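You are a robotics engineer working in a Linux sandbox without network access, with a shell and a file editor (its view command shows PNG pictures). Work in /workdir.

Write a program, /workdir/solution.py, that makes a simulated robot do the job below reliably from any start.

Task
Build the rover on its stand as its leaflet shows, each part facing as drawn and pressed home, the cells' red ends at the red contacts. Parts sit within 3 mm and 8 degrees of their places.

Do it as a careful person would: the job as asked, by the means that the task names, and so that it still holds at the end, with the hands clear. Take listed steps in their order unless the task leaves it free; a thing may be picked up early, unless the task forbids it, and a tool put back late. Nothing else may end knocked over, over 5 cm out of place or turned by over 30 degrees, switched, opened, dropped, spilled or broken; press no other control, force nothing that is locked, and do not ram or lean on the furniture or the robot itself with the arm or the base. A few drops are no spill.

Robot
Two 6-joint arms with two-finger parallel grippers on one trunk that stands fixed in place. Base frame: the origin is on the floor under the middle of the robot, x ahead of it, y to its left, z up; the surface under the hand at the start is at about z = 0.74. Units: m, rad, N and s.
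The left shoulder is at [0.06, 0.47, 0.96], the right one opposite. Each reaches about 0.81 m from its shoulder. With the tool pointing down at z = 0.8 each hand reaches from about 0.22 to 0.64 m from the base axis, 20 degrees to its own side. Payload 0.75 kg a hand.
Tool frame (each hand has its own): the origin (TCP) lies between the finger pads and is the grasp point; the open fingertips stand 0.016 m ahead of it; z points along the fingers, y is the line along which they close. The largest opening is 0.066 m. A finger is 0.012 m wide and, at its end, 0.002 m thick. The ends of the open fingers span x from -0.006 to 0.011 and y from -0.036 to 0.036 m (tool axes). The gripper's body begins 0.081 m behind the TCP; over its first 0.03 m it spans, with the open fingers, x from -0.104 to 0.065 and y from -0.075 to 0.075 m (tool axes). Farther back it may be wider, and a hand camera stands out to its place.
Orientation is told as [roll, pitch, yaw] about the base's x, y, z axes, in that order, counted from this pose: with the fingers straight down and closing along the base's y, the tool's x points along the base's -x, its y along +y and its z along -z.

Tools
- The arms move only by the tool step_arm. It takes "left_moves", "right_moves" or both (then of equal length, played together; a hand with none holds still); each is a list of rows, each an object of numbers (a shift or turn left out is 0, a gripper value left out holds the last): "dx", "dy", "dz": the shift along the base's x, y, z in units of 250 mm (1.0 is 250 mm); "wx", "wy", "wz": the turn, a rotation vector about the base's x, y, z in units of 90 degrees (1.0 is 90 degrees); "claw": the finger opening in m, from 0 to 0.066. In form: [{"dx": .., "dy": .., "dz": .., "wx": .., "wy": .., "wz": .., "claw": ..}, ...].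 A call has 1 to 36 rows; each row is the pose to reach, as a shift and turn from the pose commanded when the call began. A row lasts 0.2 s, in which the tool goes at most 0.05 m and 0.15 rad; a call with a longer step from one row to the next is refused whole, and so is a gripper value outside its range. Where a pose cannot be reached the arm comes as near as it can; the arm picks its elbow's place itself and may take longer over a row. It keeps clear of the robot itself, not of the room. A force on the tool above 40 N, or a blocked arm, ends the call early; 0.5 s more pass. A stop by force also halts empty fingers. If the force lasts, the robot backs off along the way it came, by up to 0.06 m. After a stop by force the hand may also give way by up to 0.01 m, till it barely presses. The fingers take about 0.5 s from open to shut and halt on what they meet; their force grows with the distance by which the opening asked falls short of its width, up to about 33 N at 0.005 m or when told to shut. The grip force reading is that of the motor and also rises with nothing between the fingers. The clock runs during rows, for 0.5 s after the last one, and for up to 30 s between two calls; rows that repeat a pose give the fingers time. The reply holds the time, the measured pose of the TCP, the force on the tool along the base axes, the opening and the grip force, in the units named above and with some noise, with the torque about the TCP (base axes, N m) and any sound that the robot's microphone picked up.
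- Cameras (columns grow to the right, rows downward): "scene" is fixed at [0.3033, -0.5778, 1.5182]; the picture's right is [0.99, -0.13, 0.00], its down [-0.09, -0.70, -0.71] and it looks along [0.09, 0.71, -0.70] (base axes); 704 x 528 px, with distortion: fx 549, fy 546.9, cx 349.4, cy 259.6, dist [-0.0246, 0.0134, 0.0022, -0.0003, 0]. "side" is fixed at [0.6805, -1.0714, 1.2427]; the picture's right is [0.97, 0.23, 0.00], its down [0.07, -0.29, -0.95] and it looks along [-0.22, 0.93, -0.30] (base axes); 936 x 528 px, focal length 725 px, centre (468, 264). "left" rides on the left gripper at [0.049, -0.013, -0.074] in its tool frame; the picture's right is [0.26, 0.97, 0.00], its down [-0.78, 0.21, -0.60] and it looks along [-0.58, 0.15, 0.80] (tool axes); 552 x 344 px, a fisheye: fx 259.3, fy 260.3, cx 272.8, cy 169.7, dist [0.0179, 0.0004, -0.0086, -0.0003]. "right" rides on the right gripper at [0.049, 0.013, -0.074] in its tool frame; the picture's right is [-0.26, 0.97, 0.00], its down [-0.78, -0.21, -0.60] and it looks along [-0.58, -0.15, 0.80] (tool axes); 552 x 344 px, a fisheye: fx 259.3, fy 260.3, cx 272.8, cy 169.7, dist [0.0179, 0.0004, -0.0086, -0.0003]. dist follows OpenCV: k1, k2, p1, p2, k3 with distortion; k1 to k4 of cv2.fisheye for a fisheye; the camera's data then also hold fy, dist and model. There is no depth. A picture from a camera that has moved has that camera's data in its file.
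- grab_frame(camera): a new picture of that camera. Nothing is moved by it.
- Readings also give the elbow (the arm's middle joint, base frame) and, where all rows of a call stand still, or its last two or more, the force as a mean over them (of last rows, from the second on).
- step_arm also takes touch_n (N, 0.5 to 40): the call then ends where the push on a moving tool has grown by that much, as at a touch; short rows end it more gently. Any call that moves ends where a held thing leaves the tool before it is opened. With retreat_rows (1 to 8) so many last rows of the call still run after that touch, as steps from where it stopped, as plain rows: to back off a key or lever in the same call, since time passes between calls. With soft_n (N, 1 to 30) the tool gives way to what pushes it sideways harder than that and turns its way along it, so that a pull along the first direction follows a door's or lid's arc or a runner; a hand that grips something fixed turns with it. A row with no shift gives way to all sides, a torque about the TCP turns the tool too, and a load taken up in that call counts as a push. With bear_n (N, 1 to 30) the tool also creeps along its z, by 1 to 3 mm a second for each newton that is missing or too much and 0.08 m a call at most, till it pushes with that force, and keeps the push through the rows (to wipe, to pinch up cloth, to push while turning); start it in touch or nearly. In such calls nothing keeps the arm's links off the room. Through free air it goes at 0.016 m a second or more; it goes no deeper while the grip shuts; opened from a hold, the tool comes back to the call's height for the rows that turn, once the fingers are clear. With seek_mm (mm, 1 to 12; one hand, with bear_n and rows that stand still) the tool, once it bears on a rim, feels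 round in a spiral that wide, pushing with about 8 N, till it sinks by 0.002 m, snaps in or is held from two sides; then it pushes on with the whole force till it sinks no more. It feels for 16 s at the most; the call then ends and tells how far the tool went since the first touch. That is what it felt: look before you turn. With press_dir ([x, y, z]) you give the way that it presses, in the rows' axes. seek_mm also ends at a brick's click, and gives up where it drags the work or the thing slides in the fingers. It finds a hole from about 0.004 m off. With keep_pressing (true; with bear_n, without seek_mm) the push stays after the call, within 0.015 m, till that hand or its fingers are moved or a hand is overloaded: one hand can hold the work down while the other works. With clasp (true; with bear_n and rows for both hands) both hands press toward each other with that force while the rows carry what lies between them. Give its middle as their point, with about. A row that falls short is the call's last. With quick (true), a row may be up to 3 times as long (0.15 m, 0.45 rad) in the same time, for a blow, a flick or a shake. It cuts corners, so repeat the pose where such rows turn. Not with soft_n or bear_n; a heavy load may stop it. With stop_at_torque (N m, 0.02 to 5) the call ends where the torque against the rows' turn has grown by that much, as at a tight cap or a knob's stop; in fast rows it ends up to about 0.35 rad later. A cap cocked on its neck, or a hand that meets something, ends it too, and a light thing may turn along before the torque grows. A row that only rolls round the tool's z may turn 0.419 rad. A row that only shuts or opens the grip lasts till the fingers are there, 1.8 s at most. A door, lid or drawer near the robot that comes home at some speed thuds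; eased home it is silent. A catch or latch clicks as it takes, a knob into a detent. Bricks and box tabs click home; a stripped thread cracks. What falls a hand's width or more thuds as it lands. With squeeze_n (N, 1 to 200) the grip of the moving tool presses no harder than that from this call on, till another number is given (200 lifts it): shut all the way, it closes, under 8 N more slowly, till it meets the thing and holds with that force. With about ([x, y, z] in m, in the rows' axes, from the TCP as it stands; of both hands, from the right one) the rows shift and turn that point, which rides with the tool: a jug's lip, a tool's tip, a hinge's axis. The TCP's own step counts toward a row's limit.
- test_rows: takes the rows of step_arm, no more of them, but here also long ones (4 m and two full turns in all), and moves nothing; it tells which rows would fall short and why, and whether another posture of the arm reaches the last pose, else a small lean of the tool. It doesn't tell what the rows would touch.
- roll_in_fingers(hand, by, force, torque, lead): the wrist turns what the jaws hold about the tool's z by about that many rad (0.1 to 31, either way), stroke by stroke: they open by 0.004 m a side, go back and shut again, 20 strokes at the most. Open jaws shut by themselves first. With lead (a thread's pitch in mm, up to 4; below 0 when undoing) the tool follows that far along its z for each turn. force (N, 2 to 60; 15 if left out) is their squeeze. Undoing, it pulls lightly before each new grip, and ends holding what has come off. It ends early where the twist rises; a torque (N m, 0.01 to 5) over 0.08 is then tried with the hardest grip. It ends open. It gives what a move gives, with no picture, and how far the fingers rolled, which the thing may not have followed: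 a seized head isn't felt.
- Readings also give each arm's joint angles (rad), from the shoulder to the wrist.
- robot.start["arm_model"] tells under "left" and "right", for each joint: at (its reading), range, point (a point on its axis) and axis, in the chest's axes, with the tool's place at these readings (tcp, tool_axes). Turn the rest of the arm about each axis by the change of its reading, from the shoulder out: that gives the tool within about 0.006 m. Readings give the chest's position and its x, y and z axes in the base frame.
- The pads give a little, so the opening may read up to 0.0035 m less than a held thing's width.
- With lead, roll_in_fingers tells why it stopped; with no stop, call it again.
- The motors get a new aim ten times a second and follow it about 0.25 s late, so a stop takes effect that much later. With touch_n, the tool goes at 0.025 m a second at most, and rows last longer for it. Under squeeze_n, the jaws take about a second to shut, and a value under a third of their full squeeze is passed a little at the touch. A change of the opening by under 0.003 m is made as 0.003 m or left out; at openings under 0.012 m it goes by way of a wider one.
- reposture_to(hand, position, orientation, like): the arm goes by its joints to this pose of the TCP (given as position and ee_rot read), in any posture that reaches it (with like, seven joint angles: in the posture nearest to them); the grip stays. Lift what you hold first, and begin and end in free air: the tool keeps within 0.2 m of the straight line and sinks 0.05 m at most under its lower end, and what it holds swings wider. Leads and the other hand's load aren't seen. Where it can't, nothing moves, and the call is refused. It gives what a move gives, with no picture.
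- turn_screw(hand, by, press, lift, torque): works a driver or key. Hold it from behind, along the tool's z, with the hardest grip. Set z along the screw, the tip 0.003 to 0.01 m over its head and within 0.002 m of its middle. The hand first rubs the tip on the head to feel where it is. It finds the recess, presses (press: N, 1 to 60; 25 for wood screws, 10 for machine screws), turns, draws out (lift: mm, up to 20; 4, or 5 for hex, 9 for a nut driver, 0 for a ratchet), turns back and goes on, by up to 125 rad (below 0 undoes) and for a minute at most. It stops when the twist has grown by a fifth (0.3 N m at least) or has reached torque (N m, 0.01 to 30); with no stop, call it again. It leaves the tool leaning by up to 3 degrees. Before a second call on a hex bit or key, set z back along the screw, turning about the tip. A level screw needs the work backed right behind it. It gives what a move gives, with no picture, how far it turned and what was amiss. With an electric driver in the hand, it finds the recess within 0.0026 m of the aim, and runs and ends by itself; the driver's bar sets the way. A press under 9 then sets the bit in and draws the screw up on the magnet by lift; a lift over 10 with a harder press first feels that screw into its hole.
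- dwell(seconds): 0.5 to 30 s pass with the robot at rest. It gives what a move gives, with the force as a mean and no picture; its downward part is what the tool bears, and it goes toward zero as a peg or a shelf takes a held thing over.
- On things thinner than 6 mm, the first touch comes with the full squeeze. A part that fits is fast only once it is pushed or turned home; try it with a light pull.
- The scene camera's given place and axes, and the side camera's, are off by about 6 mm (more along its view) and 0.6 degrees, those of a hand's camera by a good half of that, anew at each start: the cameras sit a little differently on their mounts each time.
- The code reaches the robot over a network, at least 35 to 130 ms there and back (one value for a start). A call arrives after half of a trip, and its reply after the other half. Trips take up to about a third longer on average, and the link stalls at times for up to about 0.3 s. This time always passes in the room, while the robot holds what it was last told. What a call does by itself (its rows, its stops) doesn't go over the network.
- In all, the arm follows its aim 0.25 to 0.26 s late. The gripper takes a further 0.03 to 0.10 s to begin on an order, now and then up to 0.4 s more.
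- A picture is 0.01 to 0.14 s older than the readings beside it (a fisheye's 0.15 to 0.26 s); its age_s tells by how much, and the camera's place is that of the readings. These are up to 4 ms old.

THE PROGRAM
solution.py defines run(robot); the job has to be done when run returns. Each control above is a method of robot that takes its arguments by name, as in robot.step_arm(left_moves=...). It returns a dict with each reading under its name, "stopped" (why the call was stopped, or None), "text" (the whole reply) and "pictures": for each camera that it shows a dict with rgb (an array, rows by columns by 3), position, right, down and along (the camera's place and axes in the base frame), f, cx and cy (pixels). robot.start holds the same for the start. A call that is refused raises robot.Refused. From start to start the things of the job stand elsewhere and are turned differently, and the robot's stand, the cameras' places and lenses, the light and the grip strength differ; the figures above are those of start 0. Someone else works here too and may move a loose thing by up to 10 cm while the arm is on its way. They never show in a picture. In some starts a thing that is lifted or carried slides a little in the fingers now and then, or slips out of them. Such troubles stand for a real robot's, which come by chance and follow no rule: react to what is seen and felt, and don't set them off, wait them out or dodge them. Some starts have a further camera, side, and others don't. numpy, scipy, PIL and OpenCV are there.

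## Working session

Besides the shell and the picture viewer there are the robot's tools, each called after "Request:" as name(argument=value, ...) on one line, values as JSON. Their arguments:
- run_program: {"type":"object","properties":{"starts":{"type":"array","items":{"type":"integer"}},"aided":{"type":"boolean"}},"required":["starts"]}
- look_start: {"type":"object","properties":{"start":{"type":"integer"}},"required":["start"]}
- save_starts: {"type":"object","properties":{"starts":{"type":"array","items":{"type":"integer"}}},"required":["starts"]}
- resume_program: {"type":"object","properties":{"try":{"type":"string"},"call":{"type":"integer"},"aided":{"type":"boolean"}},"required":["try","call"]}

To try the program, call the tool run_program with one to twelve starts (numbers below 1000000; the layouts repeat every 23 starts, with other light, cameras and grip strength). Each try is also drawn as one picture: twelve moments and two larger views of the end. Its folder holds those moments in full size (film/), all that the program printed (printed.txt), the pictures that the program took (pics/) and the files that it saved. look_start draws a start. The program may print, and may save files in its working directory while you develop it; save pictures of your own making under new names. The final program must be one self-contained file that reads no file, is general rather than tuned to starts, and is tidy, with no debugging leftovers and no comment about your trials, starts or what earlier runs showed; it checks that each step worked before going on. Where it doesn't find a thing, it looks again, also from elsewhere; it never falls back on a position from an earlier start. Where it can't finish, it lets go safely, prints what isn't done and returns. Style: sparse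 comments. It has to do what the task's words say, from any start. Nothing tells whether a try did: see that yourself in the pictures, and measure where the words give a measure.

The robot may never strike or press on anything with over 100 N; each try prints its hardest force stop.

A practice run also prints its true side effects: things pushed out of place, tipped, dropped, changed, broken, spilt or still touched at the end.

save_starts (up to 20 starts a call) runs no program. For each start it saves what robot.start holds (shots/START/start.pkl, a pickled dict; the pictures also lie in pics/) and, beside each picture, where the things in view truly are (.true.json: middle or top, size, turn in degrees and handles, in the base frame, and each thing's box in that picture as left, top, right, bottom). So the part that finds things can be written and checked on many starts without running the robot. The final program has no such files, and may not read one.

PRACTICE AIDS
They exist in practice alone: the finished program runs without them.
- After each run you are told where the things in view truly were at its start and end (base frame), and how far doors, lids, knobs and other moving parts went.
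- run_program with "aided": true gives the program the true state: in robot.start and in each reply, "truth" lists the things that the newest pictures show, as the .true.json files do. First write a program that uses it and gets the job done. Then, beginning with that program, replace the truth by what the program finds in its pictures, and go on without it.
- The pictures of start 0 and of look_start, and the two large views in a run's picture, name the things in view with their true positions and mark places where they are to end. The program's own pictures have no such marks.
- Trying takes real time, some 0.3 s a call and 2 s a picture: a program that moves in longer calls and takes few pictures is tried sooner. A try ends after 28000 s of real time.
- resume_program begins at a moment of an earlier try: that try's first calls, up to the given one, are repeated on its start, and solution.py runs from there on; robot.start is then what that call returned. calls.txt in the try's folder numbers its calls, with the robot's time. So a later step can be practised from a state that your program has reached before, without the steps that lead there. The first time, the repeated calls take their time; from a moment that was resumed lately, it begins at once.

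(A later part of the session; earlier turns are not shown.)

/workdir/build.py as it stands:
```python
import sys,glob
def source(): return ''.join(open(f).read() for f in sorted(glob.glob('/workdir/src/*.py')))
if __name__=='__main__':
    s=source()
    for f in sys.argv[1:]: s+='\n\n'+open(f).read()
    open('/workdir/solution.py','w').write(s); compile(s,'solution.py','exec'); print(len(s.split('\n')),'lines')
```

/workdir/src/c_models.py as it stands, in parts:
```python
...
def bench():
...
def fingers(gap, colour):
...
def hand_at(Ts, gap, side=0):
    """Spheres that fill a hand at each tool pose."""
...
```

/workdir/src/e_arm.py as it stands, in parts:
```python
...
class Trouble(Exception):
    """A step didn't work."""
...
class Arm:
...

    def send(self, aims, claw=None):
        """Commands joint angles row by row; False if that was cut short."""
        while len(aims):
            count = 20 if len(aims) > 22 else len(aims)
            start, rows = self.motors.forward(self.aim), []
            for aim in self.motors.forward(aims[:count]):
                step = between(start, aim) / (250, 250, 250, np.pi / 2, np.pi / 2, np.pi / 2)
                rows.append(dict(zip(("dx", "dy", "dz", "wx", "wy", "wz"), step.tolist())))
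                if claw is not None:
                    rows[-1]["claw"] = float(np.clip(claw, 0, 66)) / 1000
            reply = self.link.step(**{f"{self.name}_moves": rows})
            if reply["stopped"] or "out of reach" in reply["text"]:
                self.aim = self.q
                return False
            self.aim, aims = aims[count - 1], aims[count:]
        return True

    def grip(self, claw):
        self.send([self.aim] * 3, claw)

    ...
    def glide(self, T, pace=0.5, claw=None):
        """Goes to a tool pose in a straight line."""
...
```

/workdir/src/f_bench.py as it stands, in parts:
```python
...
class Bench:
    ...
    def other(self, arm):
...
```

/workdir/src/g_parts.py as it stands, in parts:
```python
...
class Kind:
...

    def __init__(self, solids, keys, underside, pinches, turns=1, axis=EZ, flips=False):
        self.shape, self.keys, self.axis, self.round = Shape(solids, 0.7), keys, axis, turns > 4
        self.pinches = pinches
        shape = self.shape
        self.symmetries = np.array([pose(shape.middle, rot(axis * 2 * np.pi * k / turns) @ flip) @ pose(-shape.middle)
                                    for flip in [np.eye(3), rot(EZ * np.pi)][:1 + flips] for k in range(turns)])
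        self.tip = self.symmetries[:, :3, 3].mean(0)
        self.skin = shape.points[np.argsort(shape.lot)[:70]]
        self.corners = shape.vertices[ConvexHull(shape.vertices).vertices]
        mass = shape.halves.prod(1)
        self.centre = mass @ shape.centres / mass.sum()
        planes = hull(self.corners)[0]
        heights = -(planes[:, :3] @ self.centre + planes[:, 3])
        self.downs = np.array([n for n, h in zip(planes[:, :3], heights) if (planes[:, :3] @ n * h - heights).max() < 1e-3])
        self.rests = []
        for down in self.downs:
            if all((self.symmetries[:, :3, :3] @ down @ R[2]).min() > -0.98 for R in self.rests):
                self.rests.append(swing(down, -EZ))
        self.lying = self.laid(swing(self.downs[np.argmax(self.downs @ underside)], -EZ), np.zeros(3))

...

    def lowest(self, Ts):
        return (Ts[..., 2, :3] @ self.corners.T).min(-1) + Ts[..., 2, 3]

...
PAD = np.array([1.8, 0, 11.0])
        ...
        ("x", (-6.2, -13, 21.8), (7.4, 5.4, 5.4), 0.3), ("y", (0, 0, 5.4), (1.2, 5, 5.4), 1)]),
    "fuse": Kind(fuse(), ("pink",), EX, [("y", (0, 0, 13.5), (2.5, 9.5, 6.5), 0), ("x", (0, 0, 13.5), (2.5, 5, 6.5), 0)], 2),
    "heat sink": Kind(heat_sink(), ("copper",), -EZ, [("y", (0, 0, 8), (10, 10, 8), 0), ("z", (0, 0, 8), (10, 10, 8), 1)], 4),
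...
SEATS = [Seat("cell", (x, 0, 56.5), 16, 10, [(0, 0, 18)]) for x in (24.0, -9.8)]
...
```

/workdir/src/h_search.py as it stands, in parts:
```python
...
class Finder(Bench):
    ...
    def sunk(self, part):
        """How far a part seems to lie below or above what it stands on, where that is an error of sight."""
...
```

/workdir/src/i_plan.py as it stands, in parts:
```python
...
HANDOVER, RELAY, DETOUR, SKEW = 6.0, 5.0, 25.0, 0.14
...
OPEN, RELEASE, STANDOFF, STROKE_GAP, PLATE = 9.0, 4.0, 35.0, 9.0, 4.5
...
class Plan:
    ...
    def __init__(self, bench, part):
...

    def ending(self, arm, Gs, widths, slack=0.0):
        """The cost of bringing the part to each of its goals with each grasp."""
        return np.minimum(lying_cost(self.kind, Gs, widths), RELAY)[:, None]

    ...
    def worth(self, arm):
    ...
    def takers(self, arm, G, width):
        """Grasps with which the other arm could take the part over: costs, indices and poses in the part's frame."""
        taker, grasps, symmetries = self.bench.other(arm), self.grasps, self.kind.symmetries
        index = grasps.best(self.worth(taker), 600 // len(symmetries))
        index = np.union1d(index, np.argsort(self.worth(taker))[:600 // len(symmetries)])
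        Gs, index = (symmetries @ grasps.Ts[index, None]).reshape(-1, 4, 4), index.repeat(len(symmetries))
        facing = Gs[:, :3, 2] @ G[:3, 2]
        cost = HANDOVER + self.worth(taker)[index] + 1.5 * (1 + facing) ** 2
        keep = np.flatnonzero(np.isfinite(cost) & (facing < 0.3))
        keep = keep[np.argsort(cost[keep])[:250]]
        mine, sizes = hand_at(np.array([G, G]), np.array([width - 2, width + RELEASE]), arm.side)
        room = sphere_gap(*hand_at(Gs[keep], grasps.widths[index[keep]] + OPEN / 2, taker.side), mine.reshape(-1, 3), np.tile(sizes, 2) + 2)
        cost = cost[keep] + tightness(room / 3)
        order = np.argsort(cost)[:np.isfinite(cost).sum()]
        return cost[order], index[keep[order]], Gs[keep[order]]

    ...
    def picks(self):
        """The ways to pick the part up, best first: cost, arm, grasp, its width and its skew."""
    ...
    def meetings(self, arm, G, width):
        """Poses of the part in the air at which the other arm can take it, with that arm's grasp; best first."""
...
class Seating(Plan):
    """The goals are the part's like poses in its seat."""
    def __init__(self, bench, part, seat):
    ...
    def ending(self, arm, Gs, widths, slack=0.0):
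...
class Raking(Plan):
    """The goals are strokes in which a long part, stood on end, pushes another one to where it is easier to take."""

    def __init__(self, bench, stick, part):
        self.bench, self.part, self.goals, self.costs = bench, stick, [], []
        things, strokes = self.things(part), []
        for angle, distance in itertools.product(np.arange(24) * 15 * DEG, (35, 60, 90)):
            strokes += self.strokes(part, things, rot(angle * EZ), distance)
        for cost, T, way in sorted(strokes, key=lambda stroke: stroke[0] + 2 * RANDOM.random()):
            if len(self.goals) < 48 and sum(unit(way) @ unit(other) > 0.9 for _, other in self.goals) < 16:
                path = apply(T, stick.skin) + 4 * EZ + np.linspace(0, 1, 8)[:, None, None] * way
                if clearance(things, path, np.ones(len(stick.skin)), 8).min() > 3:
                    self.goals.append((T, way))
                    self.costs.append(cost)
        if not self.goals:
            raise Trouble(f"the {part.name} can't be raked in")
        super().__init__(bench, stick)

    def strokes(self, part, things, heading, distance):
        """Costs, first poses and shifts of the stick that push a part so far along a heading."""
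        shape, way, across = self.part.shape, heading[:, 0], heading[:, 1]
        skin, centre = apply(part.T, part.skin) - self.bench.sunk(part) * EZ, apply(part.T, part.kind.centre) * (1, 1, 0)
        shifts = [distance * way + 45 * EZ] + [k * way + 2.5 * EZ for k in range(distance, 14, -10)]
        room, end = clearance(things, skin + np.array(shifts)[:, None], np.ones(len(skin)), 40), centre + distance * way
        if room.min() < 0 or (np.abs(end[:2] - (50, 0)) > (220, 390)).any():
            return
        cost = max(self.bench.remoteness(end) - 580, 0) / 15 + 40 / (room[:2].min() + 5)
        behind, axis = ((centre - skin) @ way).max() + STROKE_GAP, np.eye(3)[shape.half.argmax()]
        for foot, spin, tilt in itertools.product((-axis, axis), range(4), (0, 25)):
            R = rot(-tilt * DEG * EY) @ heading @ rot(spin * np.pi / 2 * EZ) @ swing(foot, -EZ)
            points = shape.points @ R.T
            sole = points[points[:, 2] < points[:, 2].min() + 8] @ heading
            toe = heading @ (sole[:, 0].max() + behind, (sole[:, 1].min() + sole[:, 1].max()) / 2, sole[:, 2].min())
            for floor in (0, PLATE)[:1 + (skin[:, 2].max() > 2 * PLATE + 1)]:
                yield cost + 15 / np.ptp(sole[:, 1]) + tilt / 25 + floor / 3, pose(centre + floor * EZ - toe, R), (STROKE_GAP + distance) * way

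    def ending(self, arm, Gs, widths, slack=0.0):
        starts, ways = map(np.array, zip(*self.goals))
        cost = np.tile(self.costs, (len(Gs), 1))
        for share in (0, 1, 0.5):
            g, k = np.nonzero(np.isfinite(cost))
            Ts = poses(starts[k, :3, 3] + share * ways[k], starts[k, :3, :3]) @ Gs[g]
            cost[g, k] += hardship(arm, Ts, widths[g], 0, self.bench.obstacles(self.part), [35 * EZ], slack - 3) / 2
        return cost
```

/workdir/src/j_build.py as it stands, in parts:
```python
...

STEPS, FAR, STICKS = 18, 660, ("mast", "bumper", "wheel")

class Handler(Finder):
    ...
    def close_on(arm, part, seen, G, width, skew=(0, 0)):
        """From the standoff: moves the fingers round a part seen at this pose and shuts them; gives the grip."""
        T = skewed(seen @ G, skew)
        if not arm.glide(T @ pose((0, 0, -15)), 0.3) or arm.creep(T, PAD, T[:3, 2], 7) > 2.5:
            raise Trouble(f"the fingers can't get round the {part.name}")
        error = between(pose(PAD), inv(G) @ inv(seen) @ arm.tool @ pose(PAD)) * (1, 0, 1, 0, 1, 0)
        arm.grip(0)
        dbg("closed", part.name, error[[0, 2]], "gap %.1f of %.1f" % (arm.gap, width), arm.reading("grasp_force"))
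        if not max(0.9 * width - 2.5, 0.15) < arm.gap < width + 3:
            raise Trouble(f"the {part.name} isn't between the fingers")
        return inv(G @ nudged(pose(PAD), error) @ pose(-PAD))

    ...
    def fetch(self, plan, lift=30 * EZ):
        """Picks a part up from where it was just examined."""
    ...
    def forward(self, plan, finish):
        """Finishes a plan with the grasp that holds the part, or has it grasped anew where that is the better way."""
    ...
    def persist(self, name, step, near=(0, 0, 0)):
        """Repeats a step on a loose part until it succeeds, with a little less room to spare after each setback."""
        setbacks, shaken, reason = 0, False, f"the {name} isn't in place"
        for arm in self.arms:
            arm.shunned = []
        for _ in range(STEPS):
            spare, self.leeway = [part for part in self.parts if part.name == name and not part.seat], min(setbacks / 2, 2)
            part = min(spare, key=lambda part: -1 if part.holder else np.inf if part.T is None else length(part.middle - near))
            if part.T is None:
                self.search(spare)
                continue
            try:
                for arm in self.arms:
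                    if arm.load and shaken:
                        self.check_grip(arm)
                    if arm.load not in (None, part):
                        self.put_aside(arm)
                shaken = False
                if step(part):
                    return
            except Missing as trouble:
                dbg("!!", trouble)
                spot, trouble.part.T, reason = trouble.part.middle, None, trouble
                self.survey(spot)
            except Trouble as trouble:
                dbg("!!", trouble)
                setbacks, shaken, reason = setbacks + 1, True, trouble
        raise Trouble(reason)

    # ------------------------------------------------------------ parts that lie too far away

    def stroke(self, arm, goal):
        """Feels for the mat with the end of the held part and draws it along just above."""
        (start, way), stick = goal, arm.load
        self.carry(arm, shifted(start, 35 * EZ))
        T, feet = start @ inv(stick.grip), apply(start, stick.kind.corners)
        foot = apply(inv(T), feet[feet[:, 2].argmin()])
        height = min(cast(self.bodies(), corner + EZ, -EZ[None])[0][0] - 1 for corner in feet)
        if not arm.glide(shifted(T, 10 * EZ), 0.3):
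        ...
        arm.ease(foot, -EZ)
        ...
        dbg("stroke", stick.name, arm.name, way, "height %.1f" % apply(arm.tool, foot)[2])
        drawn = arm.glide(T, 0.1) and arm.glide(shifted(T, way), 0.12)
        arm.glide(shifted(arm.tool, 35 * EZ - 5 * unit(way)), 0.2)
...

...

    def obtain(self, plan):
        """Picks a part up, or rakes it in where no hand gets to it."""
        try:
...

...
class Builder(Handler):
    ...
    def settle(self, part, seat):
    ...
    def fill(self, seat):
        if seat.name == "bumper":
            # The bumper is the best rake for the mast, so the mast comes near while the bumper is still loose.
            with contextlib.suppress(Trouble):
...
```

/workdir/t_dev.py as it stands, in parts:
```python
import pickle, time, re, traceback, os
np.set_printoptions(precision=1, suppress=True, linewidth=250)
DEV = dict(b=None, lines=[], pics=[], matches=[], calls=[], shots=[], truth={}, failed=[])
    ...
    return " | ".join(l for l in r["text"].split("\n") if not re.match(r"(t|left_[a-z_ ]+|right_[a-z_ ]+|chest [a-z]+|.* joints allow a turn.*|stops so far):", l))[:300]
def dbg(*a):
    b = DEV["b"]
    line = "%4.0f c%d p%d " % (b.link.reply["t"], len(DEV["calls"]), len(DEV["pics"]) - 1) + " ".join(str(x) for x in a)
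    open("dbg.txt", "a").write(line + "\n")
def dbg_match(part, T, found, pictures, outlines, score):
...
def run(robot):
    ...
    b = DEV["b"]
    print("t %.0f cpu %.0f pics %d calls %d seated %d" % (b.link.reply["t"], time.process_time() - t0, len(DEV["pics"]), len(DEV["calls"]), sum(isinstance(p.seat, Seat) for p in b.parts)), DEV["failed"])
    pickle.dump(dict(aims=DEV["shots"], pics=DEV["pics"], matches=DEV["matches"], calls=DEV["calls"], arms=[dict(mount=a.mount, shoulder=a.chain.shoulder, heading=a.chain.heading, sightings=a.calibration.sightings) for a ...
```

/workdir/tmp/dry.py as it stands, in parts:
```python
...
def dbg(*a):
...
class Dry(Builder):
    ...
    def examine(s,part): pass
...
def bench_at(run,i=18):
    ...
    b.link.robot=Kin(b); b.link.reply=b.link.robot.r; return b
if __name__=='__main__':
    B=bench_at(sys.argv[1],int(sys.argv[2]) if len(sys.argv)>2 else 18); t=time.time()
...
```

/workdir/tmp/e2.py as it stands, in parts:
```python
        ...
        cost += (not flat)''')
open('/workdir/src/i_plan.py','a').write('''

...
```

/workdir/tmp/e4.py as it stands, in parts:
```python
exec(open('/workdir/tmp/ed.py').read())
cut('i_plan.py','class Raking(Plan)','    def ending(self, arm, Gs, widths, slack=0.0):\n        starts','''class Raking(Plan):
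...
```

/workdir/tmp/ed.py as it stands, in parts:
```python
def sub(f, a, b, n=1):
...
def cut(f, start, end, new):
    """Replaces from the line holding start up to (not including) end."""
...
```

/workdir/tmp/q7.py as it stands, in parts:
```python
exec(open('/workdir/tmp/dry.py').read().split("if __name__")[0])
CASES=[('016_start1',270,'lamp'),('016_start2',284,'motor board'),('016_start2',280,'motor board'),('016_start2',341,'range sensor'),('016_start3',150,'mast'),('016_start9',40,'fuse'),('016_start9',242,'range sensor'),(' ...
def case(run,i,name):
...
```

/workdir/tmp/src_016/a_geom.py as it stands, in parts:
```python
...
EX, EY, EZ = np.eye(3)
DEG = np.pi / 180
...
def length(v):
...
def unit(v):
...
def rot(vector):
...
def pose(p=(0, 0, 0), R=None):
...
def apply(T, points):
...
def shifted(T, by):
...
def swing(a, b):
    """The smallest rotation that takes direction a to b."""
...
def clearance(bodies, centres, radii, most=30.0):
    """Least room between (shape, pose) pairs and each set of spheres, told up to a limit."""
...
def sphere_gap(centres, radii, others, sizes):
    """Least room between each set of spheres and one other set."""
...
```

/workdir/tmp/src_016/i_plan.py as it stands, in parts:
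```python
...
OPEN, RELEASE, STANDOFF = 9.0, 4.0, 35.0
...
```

```bash
cd /workdir && cat > tmp/q14.py <<'E'
exec(open('/workdir/tmp/dry.py').read().split("if __name__")[0])
b=B=bench_at('016_start3',19); part=[p for p in b.parts if p.name=='fuse'][0]; seat=SEATS[2]
part.T=shifted(part.T,-b.sunk(part)*EZ)
plan=Seating(b,part,seat); g=plan.grasps; print(len(g.Ts), [np.isfinite(plan.values[a]).sum() for a in b.arms])
a,t=b.arms
for arm in b.arms:
    k=np.flatnonzero(np.isfinite(plan.values[arm])); print(arm.name, sorted({(int(g.widths[i]),)+tuple(g.Ts[i,:3,2].round(2)) for i in k}))
ok=np.flatnonzero(np.isfinite(g.laying)); print(len(ok))
good=np.flatnonzero(np.isfinite(plan.values[t]))
Gs=(part.kind.symmetries@g.Ts[good,None]).reshape(-1,4,4); idx=good.repeat(2)
for k in ok:
    G=g.Ts[k]; w=g.widths[k]
    if G[0,2]>0: continue
    mine,sizes=hand_at(np.array([G,G]),np.array([w-2,w+RELEASE]),a.side)
    room=sphere_gap(*hand_at(Gs,g.widths[idx]+OPEN/2,t.side),mine.reshape(-1,3),np.tile(sizes,2)); j=room.argmax()
    print(w,G[:3,2],G[1,1],apply(G,PAD),'lay %.1f cost %.1f'%(g.laying[k],g.costs[k]),'room %.1f'%room[j],g.widths[idx[j]],Gs[j][:3,2],apply(Gs[j],PAD),'%.1f'%plan.worth(t)[idx[j]])
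E
OMP_NUM_THREADS=1 python tmp/q14.py | head -60; grep -E "fuse|thud" runs/017_start11/dbg.txt | head -30 | cut -c1-170
```

```text
1132 [np.int64(0), np.int64(198)]
left []
right [(5, np.float64(-0.0), np.float64(-0.97), np.float64(-0.26)), (5, np.float64(-0.0), np.float64(-0.87), np.float64(-0.5)), (5, np.float64(-0.0), np.float64(-0.71), np.float64(-0.71)), (5, np.float64(-0.0), np.float64(-0.5), np.float64(-0.87)), (5, np.float64(-0.0), np.float64(-0.26), np.float64(-0.97)), (5, np.float64(0.0), np.float64(0.26), np.float64(-0.97)), (5, np.float64(0.0), np.float64(0.5), np.float64(-0.87)), (5, np.float64(0.0), np.float64(0.71), np.float64(-0.71)), (5, np.float64(0.0), np.float64(0.87), np.float64(-0.5)), (5, np.float64(0.0), np.float64(0.97), np.float64(-0.26)), (19, np.float64(-0.71), np.float64(-0.0), np.float64(-0.71)), (19, np.float64(-0.5), np.float64(-0.0), np.float64(-0.87)), (19, np.float64(-0.26), np.float64(-0.0), np.float64(-0.97)), (19, np.float64(0.26), np.float64(0.0), np.float64(-0.97)), (19, np.float64(0.5), np.float64(0.0), np.float64(-0.87)), (19, np.float64(0.71), np.float64(0.0), np.float64(-0.71))]
12
19.0 [-1.  0.  0.] -1.0 [ 3.6  0.  10. ] lay 0.5 cost 1.1 room 3.2 5.0 [ 0.  -0.3 -1. ] [ 0.   0.9 20.5] 2.1
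19.0 [-1.  0.  0.] -1.0 [ 3.6  0.  13.5] lay 0.5 cost 0.9 room 1.4 5.0 [ 0.   0.3 -1. ] [ 0.  -0.9 20.5] 2.1
19.0 [-1.  0.  0.] -1.0 [ 3.6  0.  17. ] lay 0.5 cost 1.1 room -0.3 5.0 [ 0.   0.3 -1. ] [ 0.  -0.9 20.5] 2.1
19.0 [-1.  0.  0.] 1.0 [ 3.6  0.  10. ] lay 0.5 cost 1.1 room 3.9 5.0 [ 0.   0.3 -1. ] [ 0.  -0.9 20.5] 2.1
19.0 [-1.  0.  0.] 1.0 [ 3.6  0.  13.5] lay 0.5 cost 0.9 room 2.2 5.0 [ 0.  -0.3 -1. ] [ 0.   0.9 20.5] 2.1
19.0 [-1.  0.  0.] 1.0 [ 3.6  0.  17. ] lay 0.5 cost 1.1 room 0.2 5.0 [ 0.  -0.3 -1. ] [ 0.   0.9 20.5] 2.1
  77 c41 p17 identify fuse [ 132. -336.    5.] [1.3 1.2] 4
  98 c45 p19 examine fuse [1.6 1.5 1.5] [np.float64(1.1973535347333253)] (np.float64(4.57161840274083), np.float64(0.1674962143022957))
  98 c45 p19 pick fuse right cost 17.8 (0, 0) 19.0 [-1.   0.   0.3] [ 2.3 -0.  12.9] sunk 0.6 
 111 c53 p20 closed fuse [-0.   1.2] gap 17.9 of 19.0 33.0
 113 c55 p21 grip fuse 1.57 gap 17.9 [-0.4 -0.4 -0.2  0.5  1.5 -0.5] 
 113 c55 p21 next fuse right [('experiment', inf), ('hand_over', 17.9)]
 122 c58 p22 grip fuse 1.42 gap 17.9 [ 0.1  0.  -0.2 -0.   0.7  0.1] 
 137 c69 p23 closed fuse [-0.3  0.6] gap 18.5 of 20.0 32.9
 137 c70 p23   ~ stopped in row 1 (left hand): the held thing left the tool; the commanded pose is now the measured one heard: thud | stopped in row 1 (left hand): the he
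 138 c71 p23   ~ None heard: thud
 144 c74 p24 grip fuse -0.11 gap 0.0 [ 0.4  0.1 -0.3 -0.   1.5  0.2] 
 144 c74 p24 !! the fuse has slipped out
 157 c80 p27 identify fuse [-16. -36.  66.] [0. 0.] 3
 157 c80 p27 identify fuse [ 28. -36.  66.] [0. 0.] 3
 157 c80 p27 identify fuse [-64. -56.  92.] [-0.1 -0.1] 3
 157 c80 p27 identify fuse [-32. -52.  92.] [-0.1 -0.1] 3
 157 c80 p27 identify fuse [ 12. -20.  92.] [0. 0.] 3
 157 c80 p27 identify fuse [-12. -12.  66.] [0. 0.] 3
 188 c99 p36 identify fuse [ -4. -36.  66.] [0. 0.] 4
 188 c99 p36 identify fuse [ 28. -36.  66.] [0. 0.] 4
 188 c99 p36 identify fuse [-64. -56.  92.] [-0.1 -0.2] 4
 188 c99 p36 identify fuse [-28. -48.  92.] [0. 0.] 4
 188 c99 p36 identify fuse [-16. -16.  92.] [0. 0.] 4
 229 c118 p45 identify fuse [-16. -36.  66.] [0. 0.] 4
 229 c118 p45 identify fuse [ 20. -36.  66.] [-0.1 -0.1] 4
 229 c118 p45 identify fuse [-64. -56.  92.] [-0.2 -0.3] 4
 229 c118 p45 identify fuse [-36. -48.  92.] [-0.1 -0.1] 4
 261 c137 p54 identify fuse [ -4. -36.  66.] [0. 0.] 3
 261 c137 p54 identify fuse [ 28. -36.  66.] [0. 0.] 3
 261 c137 p54 identify fuse [-32. -44.  92.] [ 0. -0.] 4
```

```bash
cd /workdir && cat tmp/ed.py && cat > tmp/e1.py <<'E'
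exec(open('/workdir/tmp/ed.py').read())
sub('src/g_parts.py','''[("y", (0, 0, 13.5), (2.5, 9.5, 6.5), 0), ("x", (0, 0, 13.5), (2.5, 5, 6.5), 0)], 2),''',
'''[("y", (0, 0, 15), (2.5, 9.5, 5), 0), ("y", (0, 0, 10), (2.5, 9.5, 3), 0.3),
                                         ("x", (0, 0, 13.5), (2.5, 5, 6.5), 0)], 2),''')
sub('src/i_plan.py','keep[np.argsort(cost[keep])[:250]]','keep[np.argsort(cost[keep])[:450]]')
cut('src/i_plan.py','''    def __init__(self, bench, stick, part):''','''    def ending(self, arm, Gs, widths, slack=0.0):
        starts, ways''','''    def __init__(self, bench, stick, part):
        self.bench, self.part, self.goals, self.costs = bench, stick, [], []
        things = self.things(part)
        ways = [distance * rot(angle * DEG * EZ)[:, 0] for angle in range(0, 360, 15) for distance in (40, 70, 100, 130)]
        for cost, way in sorted(((self.pushing(part, things, way), way) for way in ways), key=lambda pair: pair[0]):
            if cost < np.inf and len(self.goals) < 80 and all(length(way - other) > 40 for _, other in self.goals):
                for extra, T in self.stances(part, things, way):
                    self.goals.append((T, way))
                    self.costs.append(cost + extra)
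        if not self.goals:
            raise Trouble(f"the {part.name} can't be raked in")
        super().__init__(bench, stick)

    def pushing(self, part, things, way):
        """What it costs to have a part pushed this way: less where it ends near the robot and far from other things."""
        skin, end = apply(part.T, part.skin) - self.bench.sunk(part) * EZ, part.middle + way
        shifts = [way + 45 * EZ] + [share * way + 2.5 * EZ for share in np.linspace(1, 15 / length(way), 10)]
        room, remoteness = clearance(things, skin + np.array(shifts)[:, None], np.ones(len(skin)), 40), self.bench.remoteness(end)
        if room.min() < 0 or (np.abs(end[:2] - (50, 0)) > (220, 390)).any() or remoteness > max(self.bench.remoteness(part.middle) - 15, 620):
            return np.inf
        return max(remoteness - 600, 0) / 12 + 60 / (room[:2].min() + 5) + length(way) / 100

    def stances(self, part, things, way):
        """Costs and poses of the stick behind a part from which it is free to go that way."""
        shape, heading = self.part.shape, swing(EX, unit(way + 0.01 * EY))
        skin, centre = apply(part.T, part.skin) - self.bench.sunk(part) * EZ, apply(part.T, part.kind.centre) * (1, 1, 0)
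        behind, axis = ((centre - skin) @ unit(way)).max() + STROKE_GAP, np.eye(3)[shape.half.argmax()]
        path = np.linspace(0, 1, 10)[:, None, None] * (way + STROKE_GAP * unit(way)) + 4 * EZ
        for foot, spin, tilt in itertools.product((-axis, axis), range(4), (0, 25)):
            R = rot(-tilt * DEG * EY) @ heading @ rot(spin * np.pi / 2 * EZ) @ swing(foot, -EZ)
            points = shape.points @ R.T
            sole = points[points[:, 2] < points[:, 2].min() + 8] @ heading
            toe = heading @ (sole[:, 0].max() + behind, (sole[:, 1].min() + sole[:, 1].max()) / 2, sole[:, 2].min())
            for floor in (0, PLATE)[:1 + (skin[:, 2].max() > 2 * PLATE + 1)]:
                T = pose(centre + floor * EZ - toe, R)
                if clearance(things, apply(T, self.part.skin) + path, np.ones(len(self.part.skin)), 8).min() > 3:
                    yield 15 / np.ptp(sole[:, 1]) + tilt / 25 + floor / 3, T
                    break

''')
sub('src/i_plan.py','''        starts, ways = map(np.array, zip(*self.goals))
        cost = np.tile(self.costs, (len(Gs), 1))
        for share in (0, 1, 0.5):''','''        starts, ways = map(np.array, zip(*self.goals))
        cost = np.tile(self.costs, (len(Gs), 1))
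        for share in (0, 1.1, 0.5):''')
cut('src/j_build.py','''        drawn = arm.glide(T, 0.1) and''','''    def obtain(self, plan):''','''        drawn = arm.glide(T, 0.1) and arm.glide(shifted(T, way + STROKE_GAP * unit(way)), 0.12)
        arm.glide(shifted(arm.tool, 35 * EZ - 5 * unit(way)), 0.2)
        return way if drawn else way / 2

    def raking(self, part):
        """The best plan for pushing a part toward the robot with a long one."""
        plans = [(DETOUR, None)]
        sticks = [other for other in self.parts if other.name in STICKS and other.T is not None and not other.seat and other is not part]
        for stick in [stick for stick in sticks if stick.holder] or sticks:
            with contextlib.suppress(Trouble):
                plan = Raking(self, stick, part)
                plans.append((0 if stick.holder else min((way[0] for way in plan.picks()), default=np.inf), plan))
        dbg("rake", part.name, part.middle, [(plan and plan.part.name, round(float(cost), 1)) for cost, plan in plans])
        plan = min(plans, key=lambda pair: pair[0])[1]
        if not plan:
            raise Trouble(f"the {part.name} can't be reached")
        return plan

    def rake(self, part):
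        def stroke(arm, goal):
            part.T = shifted(part.T, self.stroke(arm, goal))
            return True

        def step(stick):
            if stick.holder:
                return self.forward(plan, stroke)
            self.examine(stick)
            self.fetch(plan)

        for _ in range(3):
            plan = self.raking(part)
            self.persist(plan.part.name, step)
            self.examine(part)
            if self.remoteness(part.middle) < FAR:
                break

''')
sub('src/j_build.py','STEPS, FAR, STICKS = 18, 660, ("mast", "bumper", "wheel")','STEPS, SETBACKS, FAR, STICKS = 20, 9, 675, ("mast", "bumper")')
sub('src/j_build.py','''                setbacks, shaken, reason = setbacks + 1, True, trouble
''','''                setbacks, shaken, reason = setbacks + 1, True, trouble
                if setbacks == SETBACKS:
                    break
''')
sub('src/j_build.py','''        if seat.name == "bumper":
            # The bumper is the best rake for the mast, so the mast comes near while the bumper is still loose.''','''        if seat is SEATS[0] or seat.name == "bumper":
            # Only the bumper can rake the mast in, so the mast comes near while the bumper is still loose.''')
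E
python tmp/e1.py && grep -n "def swing" -A12 src/a_geom.py; (OMP_NUM_THREADS=1 timeout 550 python tmp/dry.py 016_start3 19 2>&1 | cut -c1-150 | head -60) > tmp/d3.txt & (cd /workdir; OMP_NUM_THREADS=1 timeout 550 python tmp/dry.py 016_start22 19 2>&1 | cut -c1-150 | head -60) > /workdir/tmp/d22.txt; wait; cat /workdir/tmp/d3.txt | head -45; echo; grep -E "fuse|rake|heat|GAVE|!!|cpu" /workdir/tmp/d22.txt
```

```text
def sub(f, a, b, n=1):
    p='/workdir/src/'+f; s=open(p).read()
    assert s.count(a)>=1, (f, a[:70])
    assert n==0 or s.count(a)==n, (f, s.count(a), a[:70])
    open(p,'w').write(s.replace(a,b))
def cut(f, start, end, new):
    """Replaces from the line holding start up to (not including) end."""
    p='/workdir/src/'+f; s=open(p).read(); i=s.index(start); j=len(s) if end is None else s.index(end,i+1)
    open(p,'w').write(s[:i]+new+s[j:])
   0 pick cell left cost 2.7 (0, 0) 18.0 [ 0. -0. -1.] [ 0.   0.  12.6] sunk 0.4 
  18 next cell left [('finish', 0.8)]
  26   eyes 171.74342854645482 97.93767904463769
  45 pick cell left cost 2.2 (0, 0) 18.0 [ 0.  0. -1.] [-0.  -0.  12.6] sunk 0.4 
  57 next cell left [('finish', 0.6)]
  64   eyes 171.8458251699374 95.06912567070951
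  84 pick fuse right cost 26.9 (0, 0) 19.0 [-1.  0.  0.] [ 3.6  0.  13.5] sunk 1.4 
  97 next fuse right [('finish', inf)]
 113 pick fuse right cost 26.5 (0, 0) 19.0 [-1.  0.  0.] [ 3.6  0.  13.5] sunk -1.5 
 128 next fuse right [('finish', inf)]
 139 pick fuse right cost 26.5 (0, 0) 19.0 [-1.  0.  0.] [ 3.6  0.  13.5] sunk -1.5 
 151 next fuse right [('finish', inf)]
 161 pick fuse right cost 26.5 (0, 0) 19.0 [-1.  0.  0.] [ 3.6  0.  13.5] sunk -1.5 
 172 next fuse right [('finish', inf)]
 184 pick fuse right cost 26.5 (0, 0) 19.0 [-1.  0.  0.] [ 3.6  0.  13.5] sunk -1.5 
 199 next fuse right [('finish', inf)]
 216 pick fuse right cost 26.5 (0, 0) 19.0 [-1.  0.  0.] [ 3.6  0.  13.5] sunk -1.5 
 228 next fuse right [('finish', inf)]
 242 pick fuse right cost 26.5 (0, 0) 19.0 [-1.  0.  0.] [ 3.6  0.  13.5] sunk -1.5 
 254 next fuse right [('finish', inf)]
 268 pick fuse right cost 26.5 (0, 0) 19.0 [-1.  0.  0.] [ 3.6  0.  13.5] sunk -1.5 
 286 next fuse right [('finish', inf)]
 297 pick fuse right cost 26.5 (0, 0) 19.0 [-1.  0.  0.] [ 3.6  0.  13.5] sunk -1.5 
 313 next fuse right [('finish', inf)]
GAVE UP the fuse isn't in place
 326 pick lamp right cost 0.3 (0, 0) 14.0 [-0. -0. -1.] [ 0.   0.  15.2] sunk -0.1 
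 343 next lamp right [('finish', 0.2)]
 359   eyes 263.25682739147663 89.75281267254023
 374 pick lamp right cost 0.5 (0, 0) 14.0 [ 0.2  0.1 -1. ] [ 0.  0. 17.] sunk -1.5 
 390 next lamp right [('finish', 0.2)]
 405   eyes 206.3350769998243 100.77091394513909
 422 pick computer left cost 2.5 (0, 0) 9.2 [ 0.  -0.3 -1. ] [-27.    0.6   7.9] sunk 0.0 
 436 next computer left [('finish', 1.4)]
 445   eyes 178.28740086427138 61.9970751339615
 459 pick heat sink left cost 2.8 (0, 0) 20.0 [-0.  -0.5 -0.9] [ 0.   1.2 15.1] sunk -0.9 
 475 next heat sink left [('finish', 0.6)]
 483   eyes 165.85810742382563 111.79581915544023
 496 pick motor board right cost 9.8 (0, 0) 40.0 [-1.   0.   0.3] [9.  0.  8.3] sunk 0.9 
 511 next motor board right [('finish', inf), ('hand_over', 9.5)]
 545 next motor board left [('finish', 0.5)]
 562   eyes 168.02933577611768 96.80219745841286
 576 pick scanner left cost 1.0 (0, 0) 42.0 [-0.4 -0.4 -0.9] [-0. -0. 27.] sunk -0.2 
 591 next scanner left [('finish', 0.9)]
 600   eyes 211.24096815981673 94.44165630130692
 610 touch right [-26.9 -10.  102.3] [ 0.8  0.1 -0.5] cost 4.4

  84 pick fuse right cost 25.9 (0, 0) 19.0 [-1.  0.  0.] [ 2.4 -0.  13.5] sunk 0.0 
  97 next fuse right [('finish', inf)]
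 109 pick fuse right cost 26.5 (0, 0) 19.0 [-1.  0.  0.] [ 3.6  0.  13.5] sunk -1.5 
 120 next fuse right [('finish', inf)]
 134 pick fuse right cost 26.5 (0, 0) 19.0 [-1.  0.  0.] [ 3.6  0.  13.5] sunk -1.5 
 148 next fuse right [('finish', inf)]
 159 pick fuse right cost 26.5 (0, 0) 19.0 [-1.  0.  0.] [ 3.6  0.  13.5] sunk -1.6 
 170 next fuse right [('finish', inf)]
 187 pick fuse right cost 26.5 (0, 0) 19.0 [-1.  0.  0.] [ 3.6  0.  13.5] sunk -1.5 
 198 next fuse right [('finish', inf)]
 218 pick fuse right cost 26.5 (0, 0) 19.0 [-1.  0.  0.] [ 3.6  0.  13.5] sunk -1.5 
 229 next fuse right [('finish', inf)]
 240 pick fuse right cost 26.5 (0, 0) 19.0 [-1.  0.  0.] [ 3.6  0.  13.5] sunk -1.5 
 256 next fuse right [('finish', inf)]
 267 pick fuse right cost 26.5 (0, 0) 19.0 [-1.  0.  0.] [ 3.6  0.  13.5] sunk -1.5 
 284 next fuse right [('finish', inf)]
 298 pick fuse right cost 26.5 (0, 0) 19.0 [-1.  0.  0.] [ 3.6  0.  13.5] sunk -1.5 
 312 next fuse right [('finish', inf)]
GAVE UP the fuse isn't in place
 455 pick heat sink right cost 6.4 (0, 12) 20.0 [ 0.   0.9 -0.5] [-0. -7. 13.] sunk -1.9 
 469 next heat sink right [('finish', 2.6)]Traceback (most recent call last):
  File "/workdir/tmp/e1.py", line 2, in <module>
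    sub('src/g_parts.py','''[("y", (0, 0, 13.5), (2.5, 9.5, 6.5), 0), ("x", (0, 0, 13.5), (2.5, 5, 6.5), 0)], 2),''',
    ~~~^^^^^^^^^^^^^^^^^^^^^^^^^^^^^^^^^^^^^^^^^^^^^^^^^^^^^^^^^^^^^^^^^^^^^^^^^^^^^^^^^^^^^^^^^^^^^^^^^^^^^^^^^^^^^^
    '''[("y", (0, 0, 15), (2.5, 9.5, 5), 0), ("y", (0, 0, 10), (2.5, 9.5, 3), 0.3),
    ^^^^^^^^^^^^^^^^^^^^^^^^^^^^^^^^^^^^^^^^^^^^^^^^^^^^^^^^^^^^^^^^^^^^^^^^^^^^^^^
                                             ("x", (0, 0, 13.5), (2.5, 5, 6.5), 0)], 2),''')
                                             ^^^^^^^^^^^^^^^^^^^^^^^^^^^^^^^^^^^^^^^^^^^^^^^
  File "<string>", line 2, in sub
FileNotFoundError: [Errno 2] No such file or directory: '/workdir/src/src/g_parts.py'
```

```bash
cd /workdir && sed -i "s#'src/#'#g" tmp/e1.py && python tmp/e1.py && grep -n "def swing" -A10 src/a_geom.py
cat > tmp/dd.sh <<'E'
#!/bin/bash
# dd.sh RUN PIC : dry run into tmp/d_RUN.txt
cd /workdir; OMP_NUM_THREADS=1 timeout 560 python -u tmp/dry.py $1 $2 2>&1 | grep -v "  eyes" | cut -c1-160 > tmp/d_$1.txt
E
chmod +x tmp/dd.sh; tmp/dd.sh 016_start3 19 & tmp/dd.sh 016_start22 19; wait; grep -E "fuse|rake|mast|stroke|GAVE|!!|cpu|Error" tmp/d_016_start3.txt | head -40; echo; grep -E "fuse|rake|heat|GAVE|!!|cpu|Error" tmp/d_016_start22.txt | head -20
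```

```text
76:def swing(a, b):
77-    """The smallest rotation that takes direction a to b."""
78-    a, b = unit(a), unit(b)
79-    axis = np.cross(a, b)
80-    if np.linalg.norm(axis) < 1e-9:
81-        axis = np.cross(a, EX if abs(a[0]) < 0.9 else EY)
82-    return rot(unit(axis) * np.arccos(np.clip(a @ b, -1, 1)))
83-
84-
85-# ---------------------------------------------------------------- solids
86-
   0 rake mast [189.3   1.7  13.6] [(None, 25.0), ('bumper', 21.4)]
  17 next bumper right [('stroke', inf), ('hand_over', 22.0)]
  52 next bumper left [('stroke', 14.6), ('hand_over', 28.4)]
  62 stroke bumper left [-49.5 -49.5   0. ] height -4.0
 167 pick fuse right cost 18.8 (0, 0) 19.0 [-1.  0.  0.] [ 3.6 -0.  15. ] sunk 1.4 
 180 next fuse right [('finish', inf), ('set_down', 18.2)]
 197 pick fuse left cost 11.5 (0, 0) 19.0 [-1.  0.  0.] [ 3.6 -0.  10. ] sunk -1.5 
 211 next fuse left [('finish', inf), ('hand_over', 10.6)]
 241 next fuse right [('finish', 0.7)]
 729 pick mast right cost 9.6 (0, 12) 34.0 [ 0.9  0.  -0.5] [-9.9  0.  98. ] sunk 0.0 
 744 next mast right [('finish', 5.0), ('hand_over', 12.1)]
 879 !! no free way for the arm
cpu 55.262001514434814 t 1028.0000000000005

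  84 pick fuse right cost 25.7 (0, 0) 19.0 [-1.  0.  0.] [ 2.4  0.  15. ] sunk 0.0 
  97 next fuse right [('finish', inf)]
 109 pick fuse right cost 26.3 (0, 0) 19.0 [-1.  0.  0.] [ 3.6 -0.  15. ] sunk -1.5 
 120 next fuse right [('finish', inf)]
 134 pick fuse right cost 26.4 (0, 0) 19.0 [-1.  0.  0.] [ 3.6 -0.  15. ] sunk -1.5 
 148 next fuse right [('finish', inf)]
 158 pick fuse right cost 26.3 (0, 0) 19.0 [-1.  0.  0.] [ 3.6 -0.  15. ] sunk -1.6 
 170 next fuse right [('finish', inf)]
 187 pick fuse right cost 26.3 (0, 0) 19.0 [-1.  0.  0.] [ 3.6 -0.  15. ] sunk -1.5 
 198 next fuse right [('finish', inf)]
 217 pick fuse right cost 26.4 (0, 0) 19.0 [-1.  0.  0.] [ 3.6 -0.  15. ] sunk -1.5 
 229 next fuse right [('finish', inf)]
 242 pick fuse right cost 26.4 (0, 0) 19.0 [-1.  0.  0.] [ 3.6  0.  15. ] sunk -1.4 
 254 next fuse right [('finish', inf)]
 267 pick fuse right cost 26.4 (0, 0) 19.0 [-1.  0.  0.] [ 3.6 -0.  15. ] sunk -1.5 
 284 next fuse right [('finish', inf)]
 300 pick fuse right cost 26.4 (0, 0) 19.0 [-1.  0.  0.] [ 3.6 -0.  15. ] sunk -1.5 
 317 next fuse right [('finish', inf)]
 331 pick fuse right cost 26.3 (0, 0) 19.0 [-1.  0.  0.] [ 3.6 -0.  15. ] sunk -1.5 
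 349 next fuse right [('finish', inf)]
```

```bash
cd /workdir && cat > tmp/q14.py <<'E'
exec(open('/workdir/tmp/dry.py').read().split("if __name__")[0])
b=B=bench_at(sys.argv[1],int(sys.argv[2])); part=[p for p in b.parts if p.name=='fuse'][0]; seat=SEATS[2]
part.T=shifted(part.T,-b.sunk(part)*EZ)
for p,s in zip(b.parts[:2],SEATS): b.settle(p,s)
plan=Seating(b,part,seat); g=plan.grasps; print(len(g.Ts), [np.isfinite(plan.values[a]).sum() for a in b.arms])
for arm in b.arms:
    k=np.flatnonzero(np.isfinite(plan.values[arm])); print(arm.name, [list(map(float,x)) for x in sorted({(int(g.widths[i]),)+tuple(g.Ts[i,:3,2].round(2)) for i in k})])
ok=np.flatnonzero(np.isfinite(g.laying)); print(len(ok))
for a in b.arms:
  for k in ok:
    G=g.Ts[k]; w=g.widths[k]
    if G[0,2]>0: continue
    c,i,Gs=plan.takers(a,G,w)
    print(a.name,w,G[:3,2],G[1,1],apply(G,PAD),'fam',g.family[k],'lay %.1f cost %.1f'%(g.laying[k],g.costs[k]),len(c),*([c[0],g.widths[i[0]],Gs[0][:3,2],apply(Gs[0],PAD),len(plan.meetings(a,G,w))] if len(c) else []))
E
OMP_NUM_THREADS=1 python tmp/q14.py 016_start22 19 | head -60
```

```text
960 [np.int64(0), np.int64(116)]
left []
right [[5.0, -0.0, -0.97, -0.26], [5.0, -0.0, -0.87, -0.5], [5.0, -0.0, -0.71, -0.71], [5.0, -0.0, -0.5, -0.87], [5.0, 0.0, 0.5, -0.87], [5.0, 0.0, 0.71, -0.71], [5.0, 0.0, 0.87, -0.5], [5.0, 0.0, 0.97, -0.26], [19.0, -0.5, -0.0, -0.87], [19.0, 0.5, 0.0, -0.87]]
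8
left 19.0 [-1.  0.  0.] -1.0 [ 3.6  0.  15. ] fam 50 lay 0.5 cost 0.8 0
left 19.0 [-1.  0.  0.] 1.0 [ 3.6  0.  15. ] fam 54 lay 0.5 cost 0.8 0
left 19.0 [-1.  0.  0.] -1.0 [ 3.6  0.  10. ] fam 48 lay 0.5 cost 1.1 0
left 19.0 [-1.  0.  0.] 1.0 [ 3.6  0.  10. ] fam 52 lay 0.5 cost 1.1 0
right 19.0 [-1.  0.  0.] -1.0 [ 3.6  0.  15. ] fam 50 lay 0.5 cost 0.8 0
right 19.0 [-1.  0.  0.] 1.0 [ 3.6  0.  15. ] fam 54 lay 0.5 cost 0.8 0
right 19.0 [-1.  0.  0.] -1.0 [ 3.6  0.  10. ] fam 48 lay 0.5 cost 1.1 0
right 19.0 [-1.  0.  0.] 1.0 [ 3.6  0.  10. ] fam 52 lay 0.5 cost 1.1 0
```

```bash
cd /workdir && grep -n -A2 '"fuse": Kind' tmp/src_016/g_parts.py && cat > tmp/e2.py <<'E'
exec(open('/workdir/tmp/ed.py').read())
sub('g_parts.py','''("x", (0, 0, 13.5), (2.5, 5, 6.5), 0)], 2),''','''("x", (0, 0, 13.5), (2.5, 5, 6.5), 0.8), ("z", (0, 0, 10), (2.5, 5, 10), 1.5)], 2, edge=EZ),''')
sub('g_parts.py','turns=1, axis=EZ, flips=False):','turns=1, axis=EZ, flips=False, edge=(0, 0, 0)):')
sub('g_parts.py','        self.pinches = pinches\n','        self.pinches, self.edge = pinches, edge\n')
sub('g_parts.py','''    def lowest(self, Ts):''','''    def edgewise(self, Gs):
        """Whether grasps hold the part by a thin edge, which a hard squeeze could shoot out of the fingers."""
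        return np.abs(Gs[..., :3, 1] @ self.edge) > 0.9

    def lowest(self, Ts):''')
sub('i_plan.py','np.isfinite(cost) & (facing < 0.3))','np.isfinite(cost) & (facing < 0.3) & ~self.kind.edgewise(Gs))')
sub('j_build.py','        arm.grip(0)\n','        arm.grip(0, 12 if part.kind.edgewise(G) else 200)\n')
sub('e_arm.py','def send(self, aims, claw=None):','def send(self, aims, claw=None, **options):')
sub('e_arm.py','''self.link.step(**{f"{self.name}_moves": rows})''','''self.link.step(**{f"{self.name}_moves": rows}, **options)''')
sub('e_arm.py','''    def grip(self, claw):
        self.send([self.aim] * 3, claw)''','''    def grip(self, claw, squeeze=200):
        self.send([self.aim] * 3, claw, squeeze_n=squeeze)''')
E
python tmp/e2.py; tmp/dd.sh 016_start9 19 & tmp/dd.sh 016_start22 19; wait; for r in 9 22; do grep -E "fuse|rake|heat|range|stroke|GAVE|!!|cpu|Error" tmp/d_016_start$r.txt | head -30; echo; done
```

```text
151:    "fuse": Kind(fuse(), ("pink",), EX, [("y", (0, 0, 13.5), (2.5, 9.5, 6.5), 0), ("x", (0, 0, 13.5), (2.5, 5, 6.5), 0),
152-                                         ("z", (0, 0, 10), (2.5, 7, 10), 1.5)], 2),
153-    "heat sink": Kind(heat_sink(), ("copper",), -EZ, [("y", (0, 0, 8), (10, 10, 8), 0), ("z", (0, 0, 8), (10, 10, 8), 1)], 4),
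  78 rake fuse [ 266.6 -228.3    2.5] [(None, 25.0), ('bumper', 4.9), ('mast', 7.6)]
  96 next bumper right [('stroke', 4.3)]
 110 stroke bumper right [-91.9 -91.9   0. ] height -4.0
 141 pick fuse right cost 27.0 (0, 0) 19.0 [-1.   0.  -0.3] [ 3.5 -0.  15.9] sunk 0.0 
 156 next fuse right [('finish', inf), ('set_down', 16.9)]
 174 pick fuse left cost 10.5 (0, 0) 20.0 [-1.  0.  0.] [ 3.6 -0.  10. ] sunk -1.5 
 188 next fuse left [('finish', inf), ('hand_over', 8.5)]
 213 next fuse right [('finish', 0.5)]
 371 pick heat sink left cost 5.0 (0, 0) 20.0 [ 1.   0.  -0.3] [-7.  0. 13.] sunk -3.7 
 386 next heat sink left [('finish', 3.6)]
 602 rake range sensor [153.   40.3   8.6] [(None, 25.0), ('mast', 18.2)]
 620 next mast right [('stroke', inf), ('hand_over', 20.1), ('set_down', 17.7)]
 656 next mast left [('stroke', 10.5), ('hand_over', 24.7), ('set_down', 17.5)]
 670 stroke mast left [-96.6  25.9   0. ] height -3.9
 697 pick range sensor left cost 14.3 (0, 0) 45.0 [-1.   0.  -0.3] [ 0.   0.  21.5] sunk 0.0 
 715 next range sensor left [('finish', inf), ('set_down', 13.2)]
 733 pick range sensor left cost 8.2 (0, 0) 10.0 [-0.9  0.   0.5] [2.1 0.  4.2] sunk -1.6 
 751 next range sensor left [('finish', inf), ('hand_over', 7.6)]
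 775 next range sensor right [('finish', 0.3)]
cpu 62.736570596694946 t 1144.1999999999998

  84 pick fuse right cost 16.9 (0, 0) 19.0 [-1.  0.  0.] [ 3.6 -0.  15. ] sunk 0.0 
  97 next fuse right [('finish', inf), ('set_down', 17.0)]
 115 pick fuse left cost 10.5 (0, 0) 20.0 [-1.  0.  0.] [ 3.6 -0.  10. ] sunk -1.5 
 129 next fuse left [('finish', inf), ('hand_over', 8.4)]
 162 next fuse right [('finish', 0.5)]
 312 pick heat sink right cost 6.4 (0, 12) 20.0 [ 0.   0.9 -0.5] [-0. -7. 13.] sunk -1.9 
 326 next heat sink right [('finish', 2.6)]
 532 pick range sensor right cost 8.2 (0, 0) 10.0 [-0.9  0.   0.5] [2.1 0.  4.2] sunk 0.1 
 550 next range sensor right [('finish', inf), ('hand_over', 7.5)]
 585 next range sensor left [('finish', 0.1)]
cpu 48.33209562301636 t 952.8000000000005
```

```bash
cd /workdir && python - <<'E'
s=open('t_dev.py').read()
s=s.replace('import pickle, time, re, traceback, os','import pickle, time, re, traceback, os, resource')
s=s.replace('''DEV["failed"])
    pickle''','''DEV["failed"], "rss", resource.getrusage(0).ru_maxrss // 1000)
    pickle''')
s=s.replace('''def dbg(*a):
    b = DEV["b"]
''','''def dbg(*a):
    b = DEV["b"]
    if a[0] == "after": a += ("rss", resource.getrusage(0).ru_maxrss // 1000)
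''')
open('t_dev.py','w').write(s)
E
python build.py t_dev.py; cp -r src tmp/src_018
```

```text
2729 lines
```

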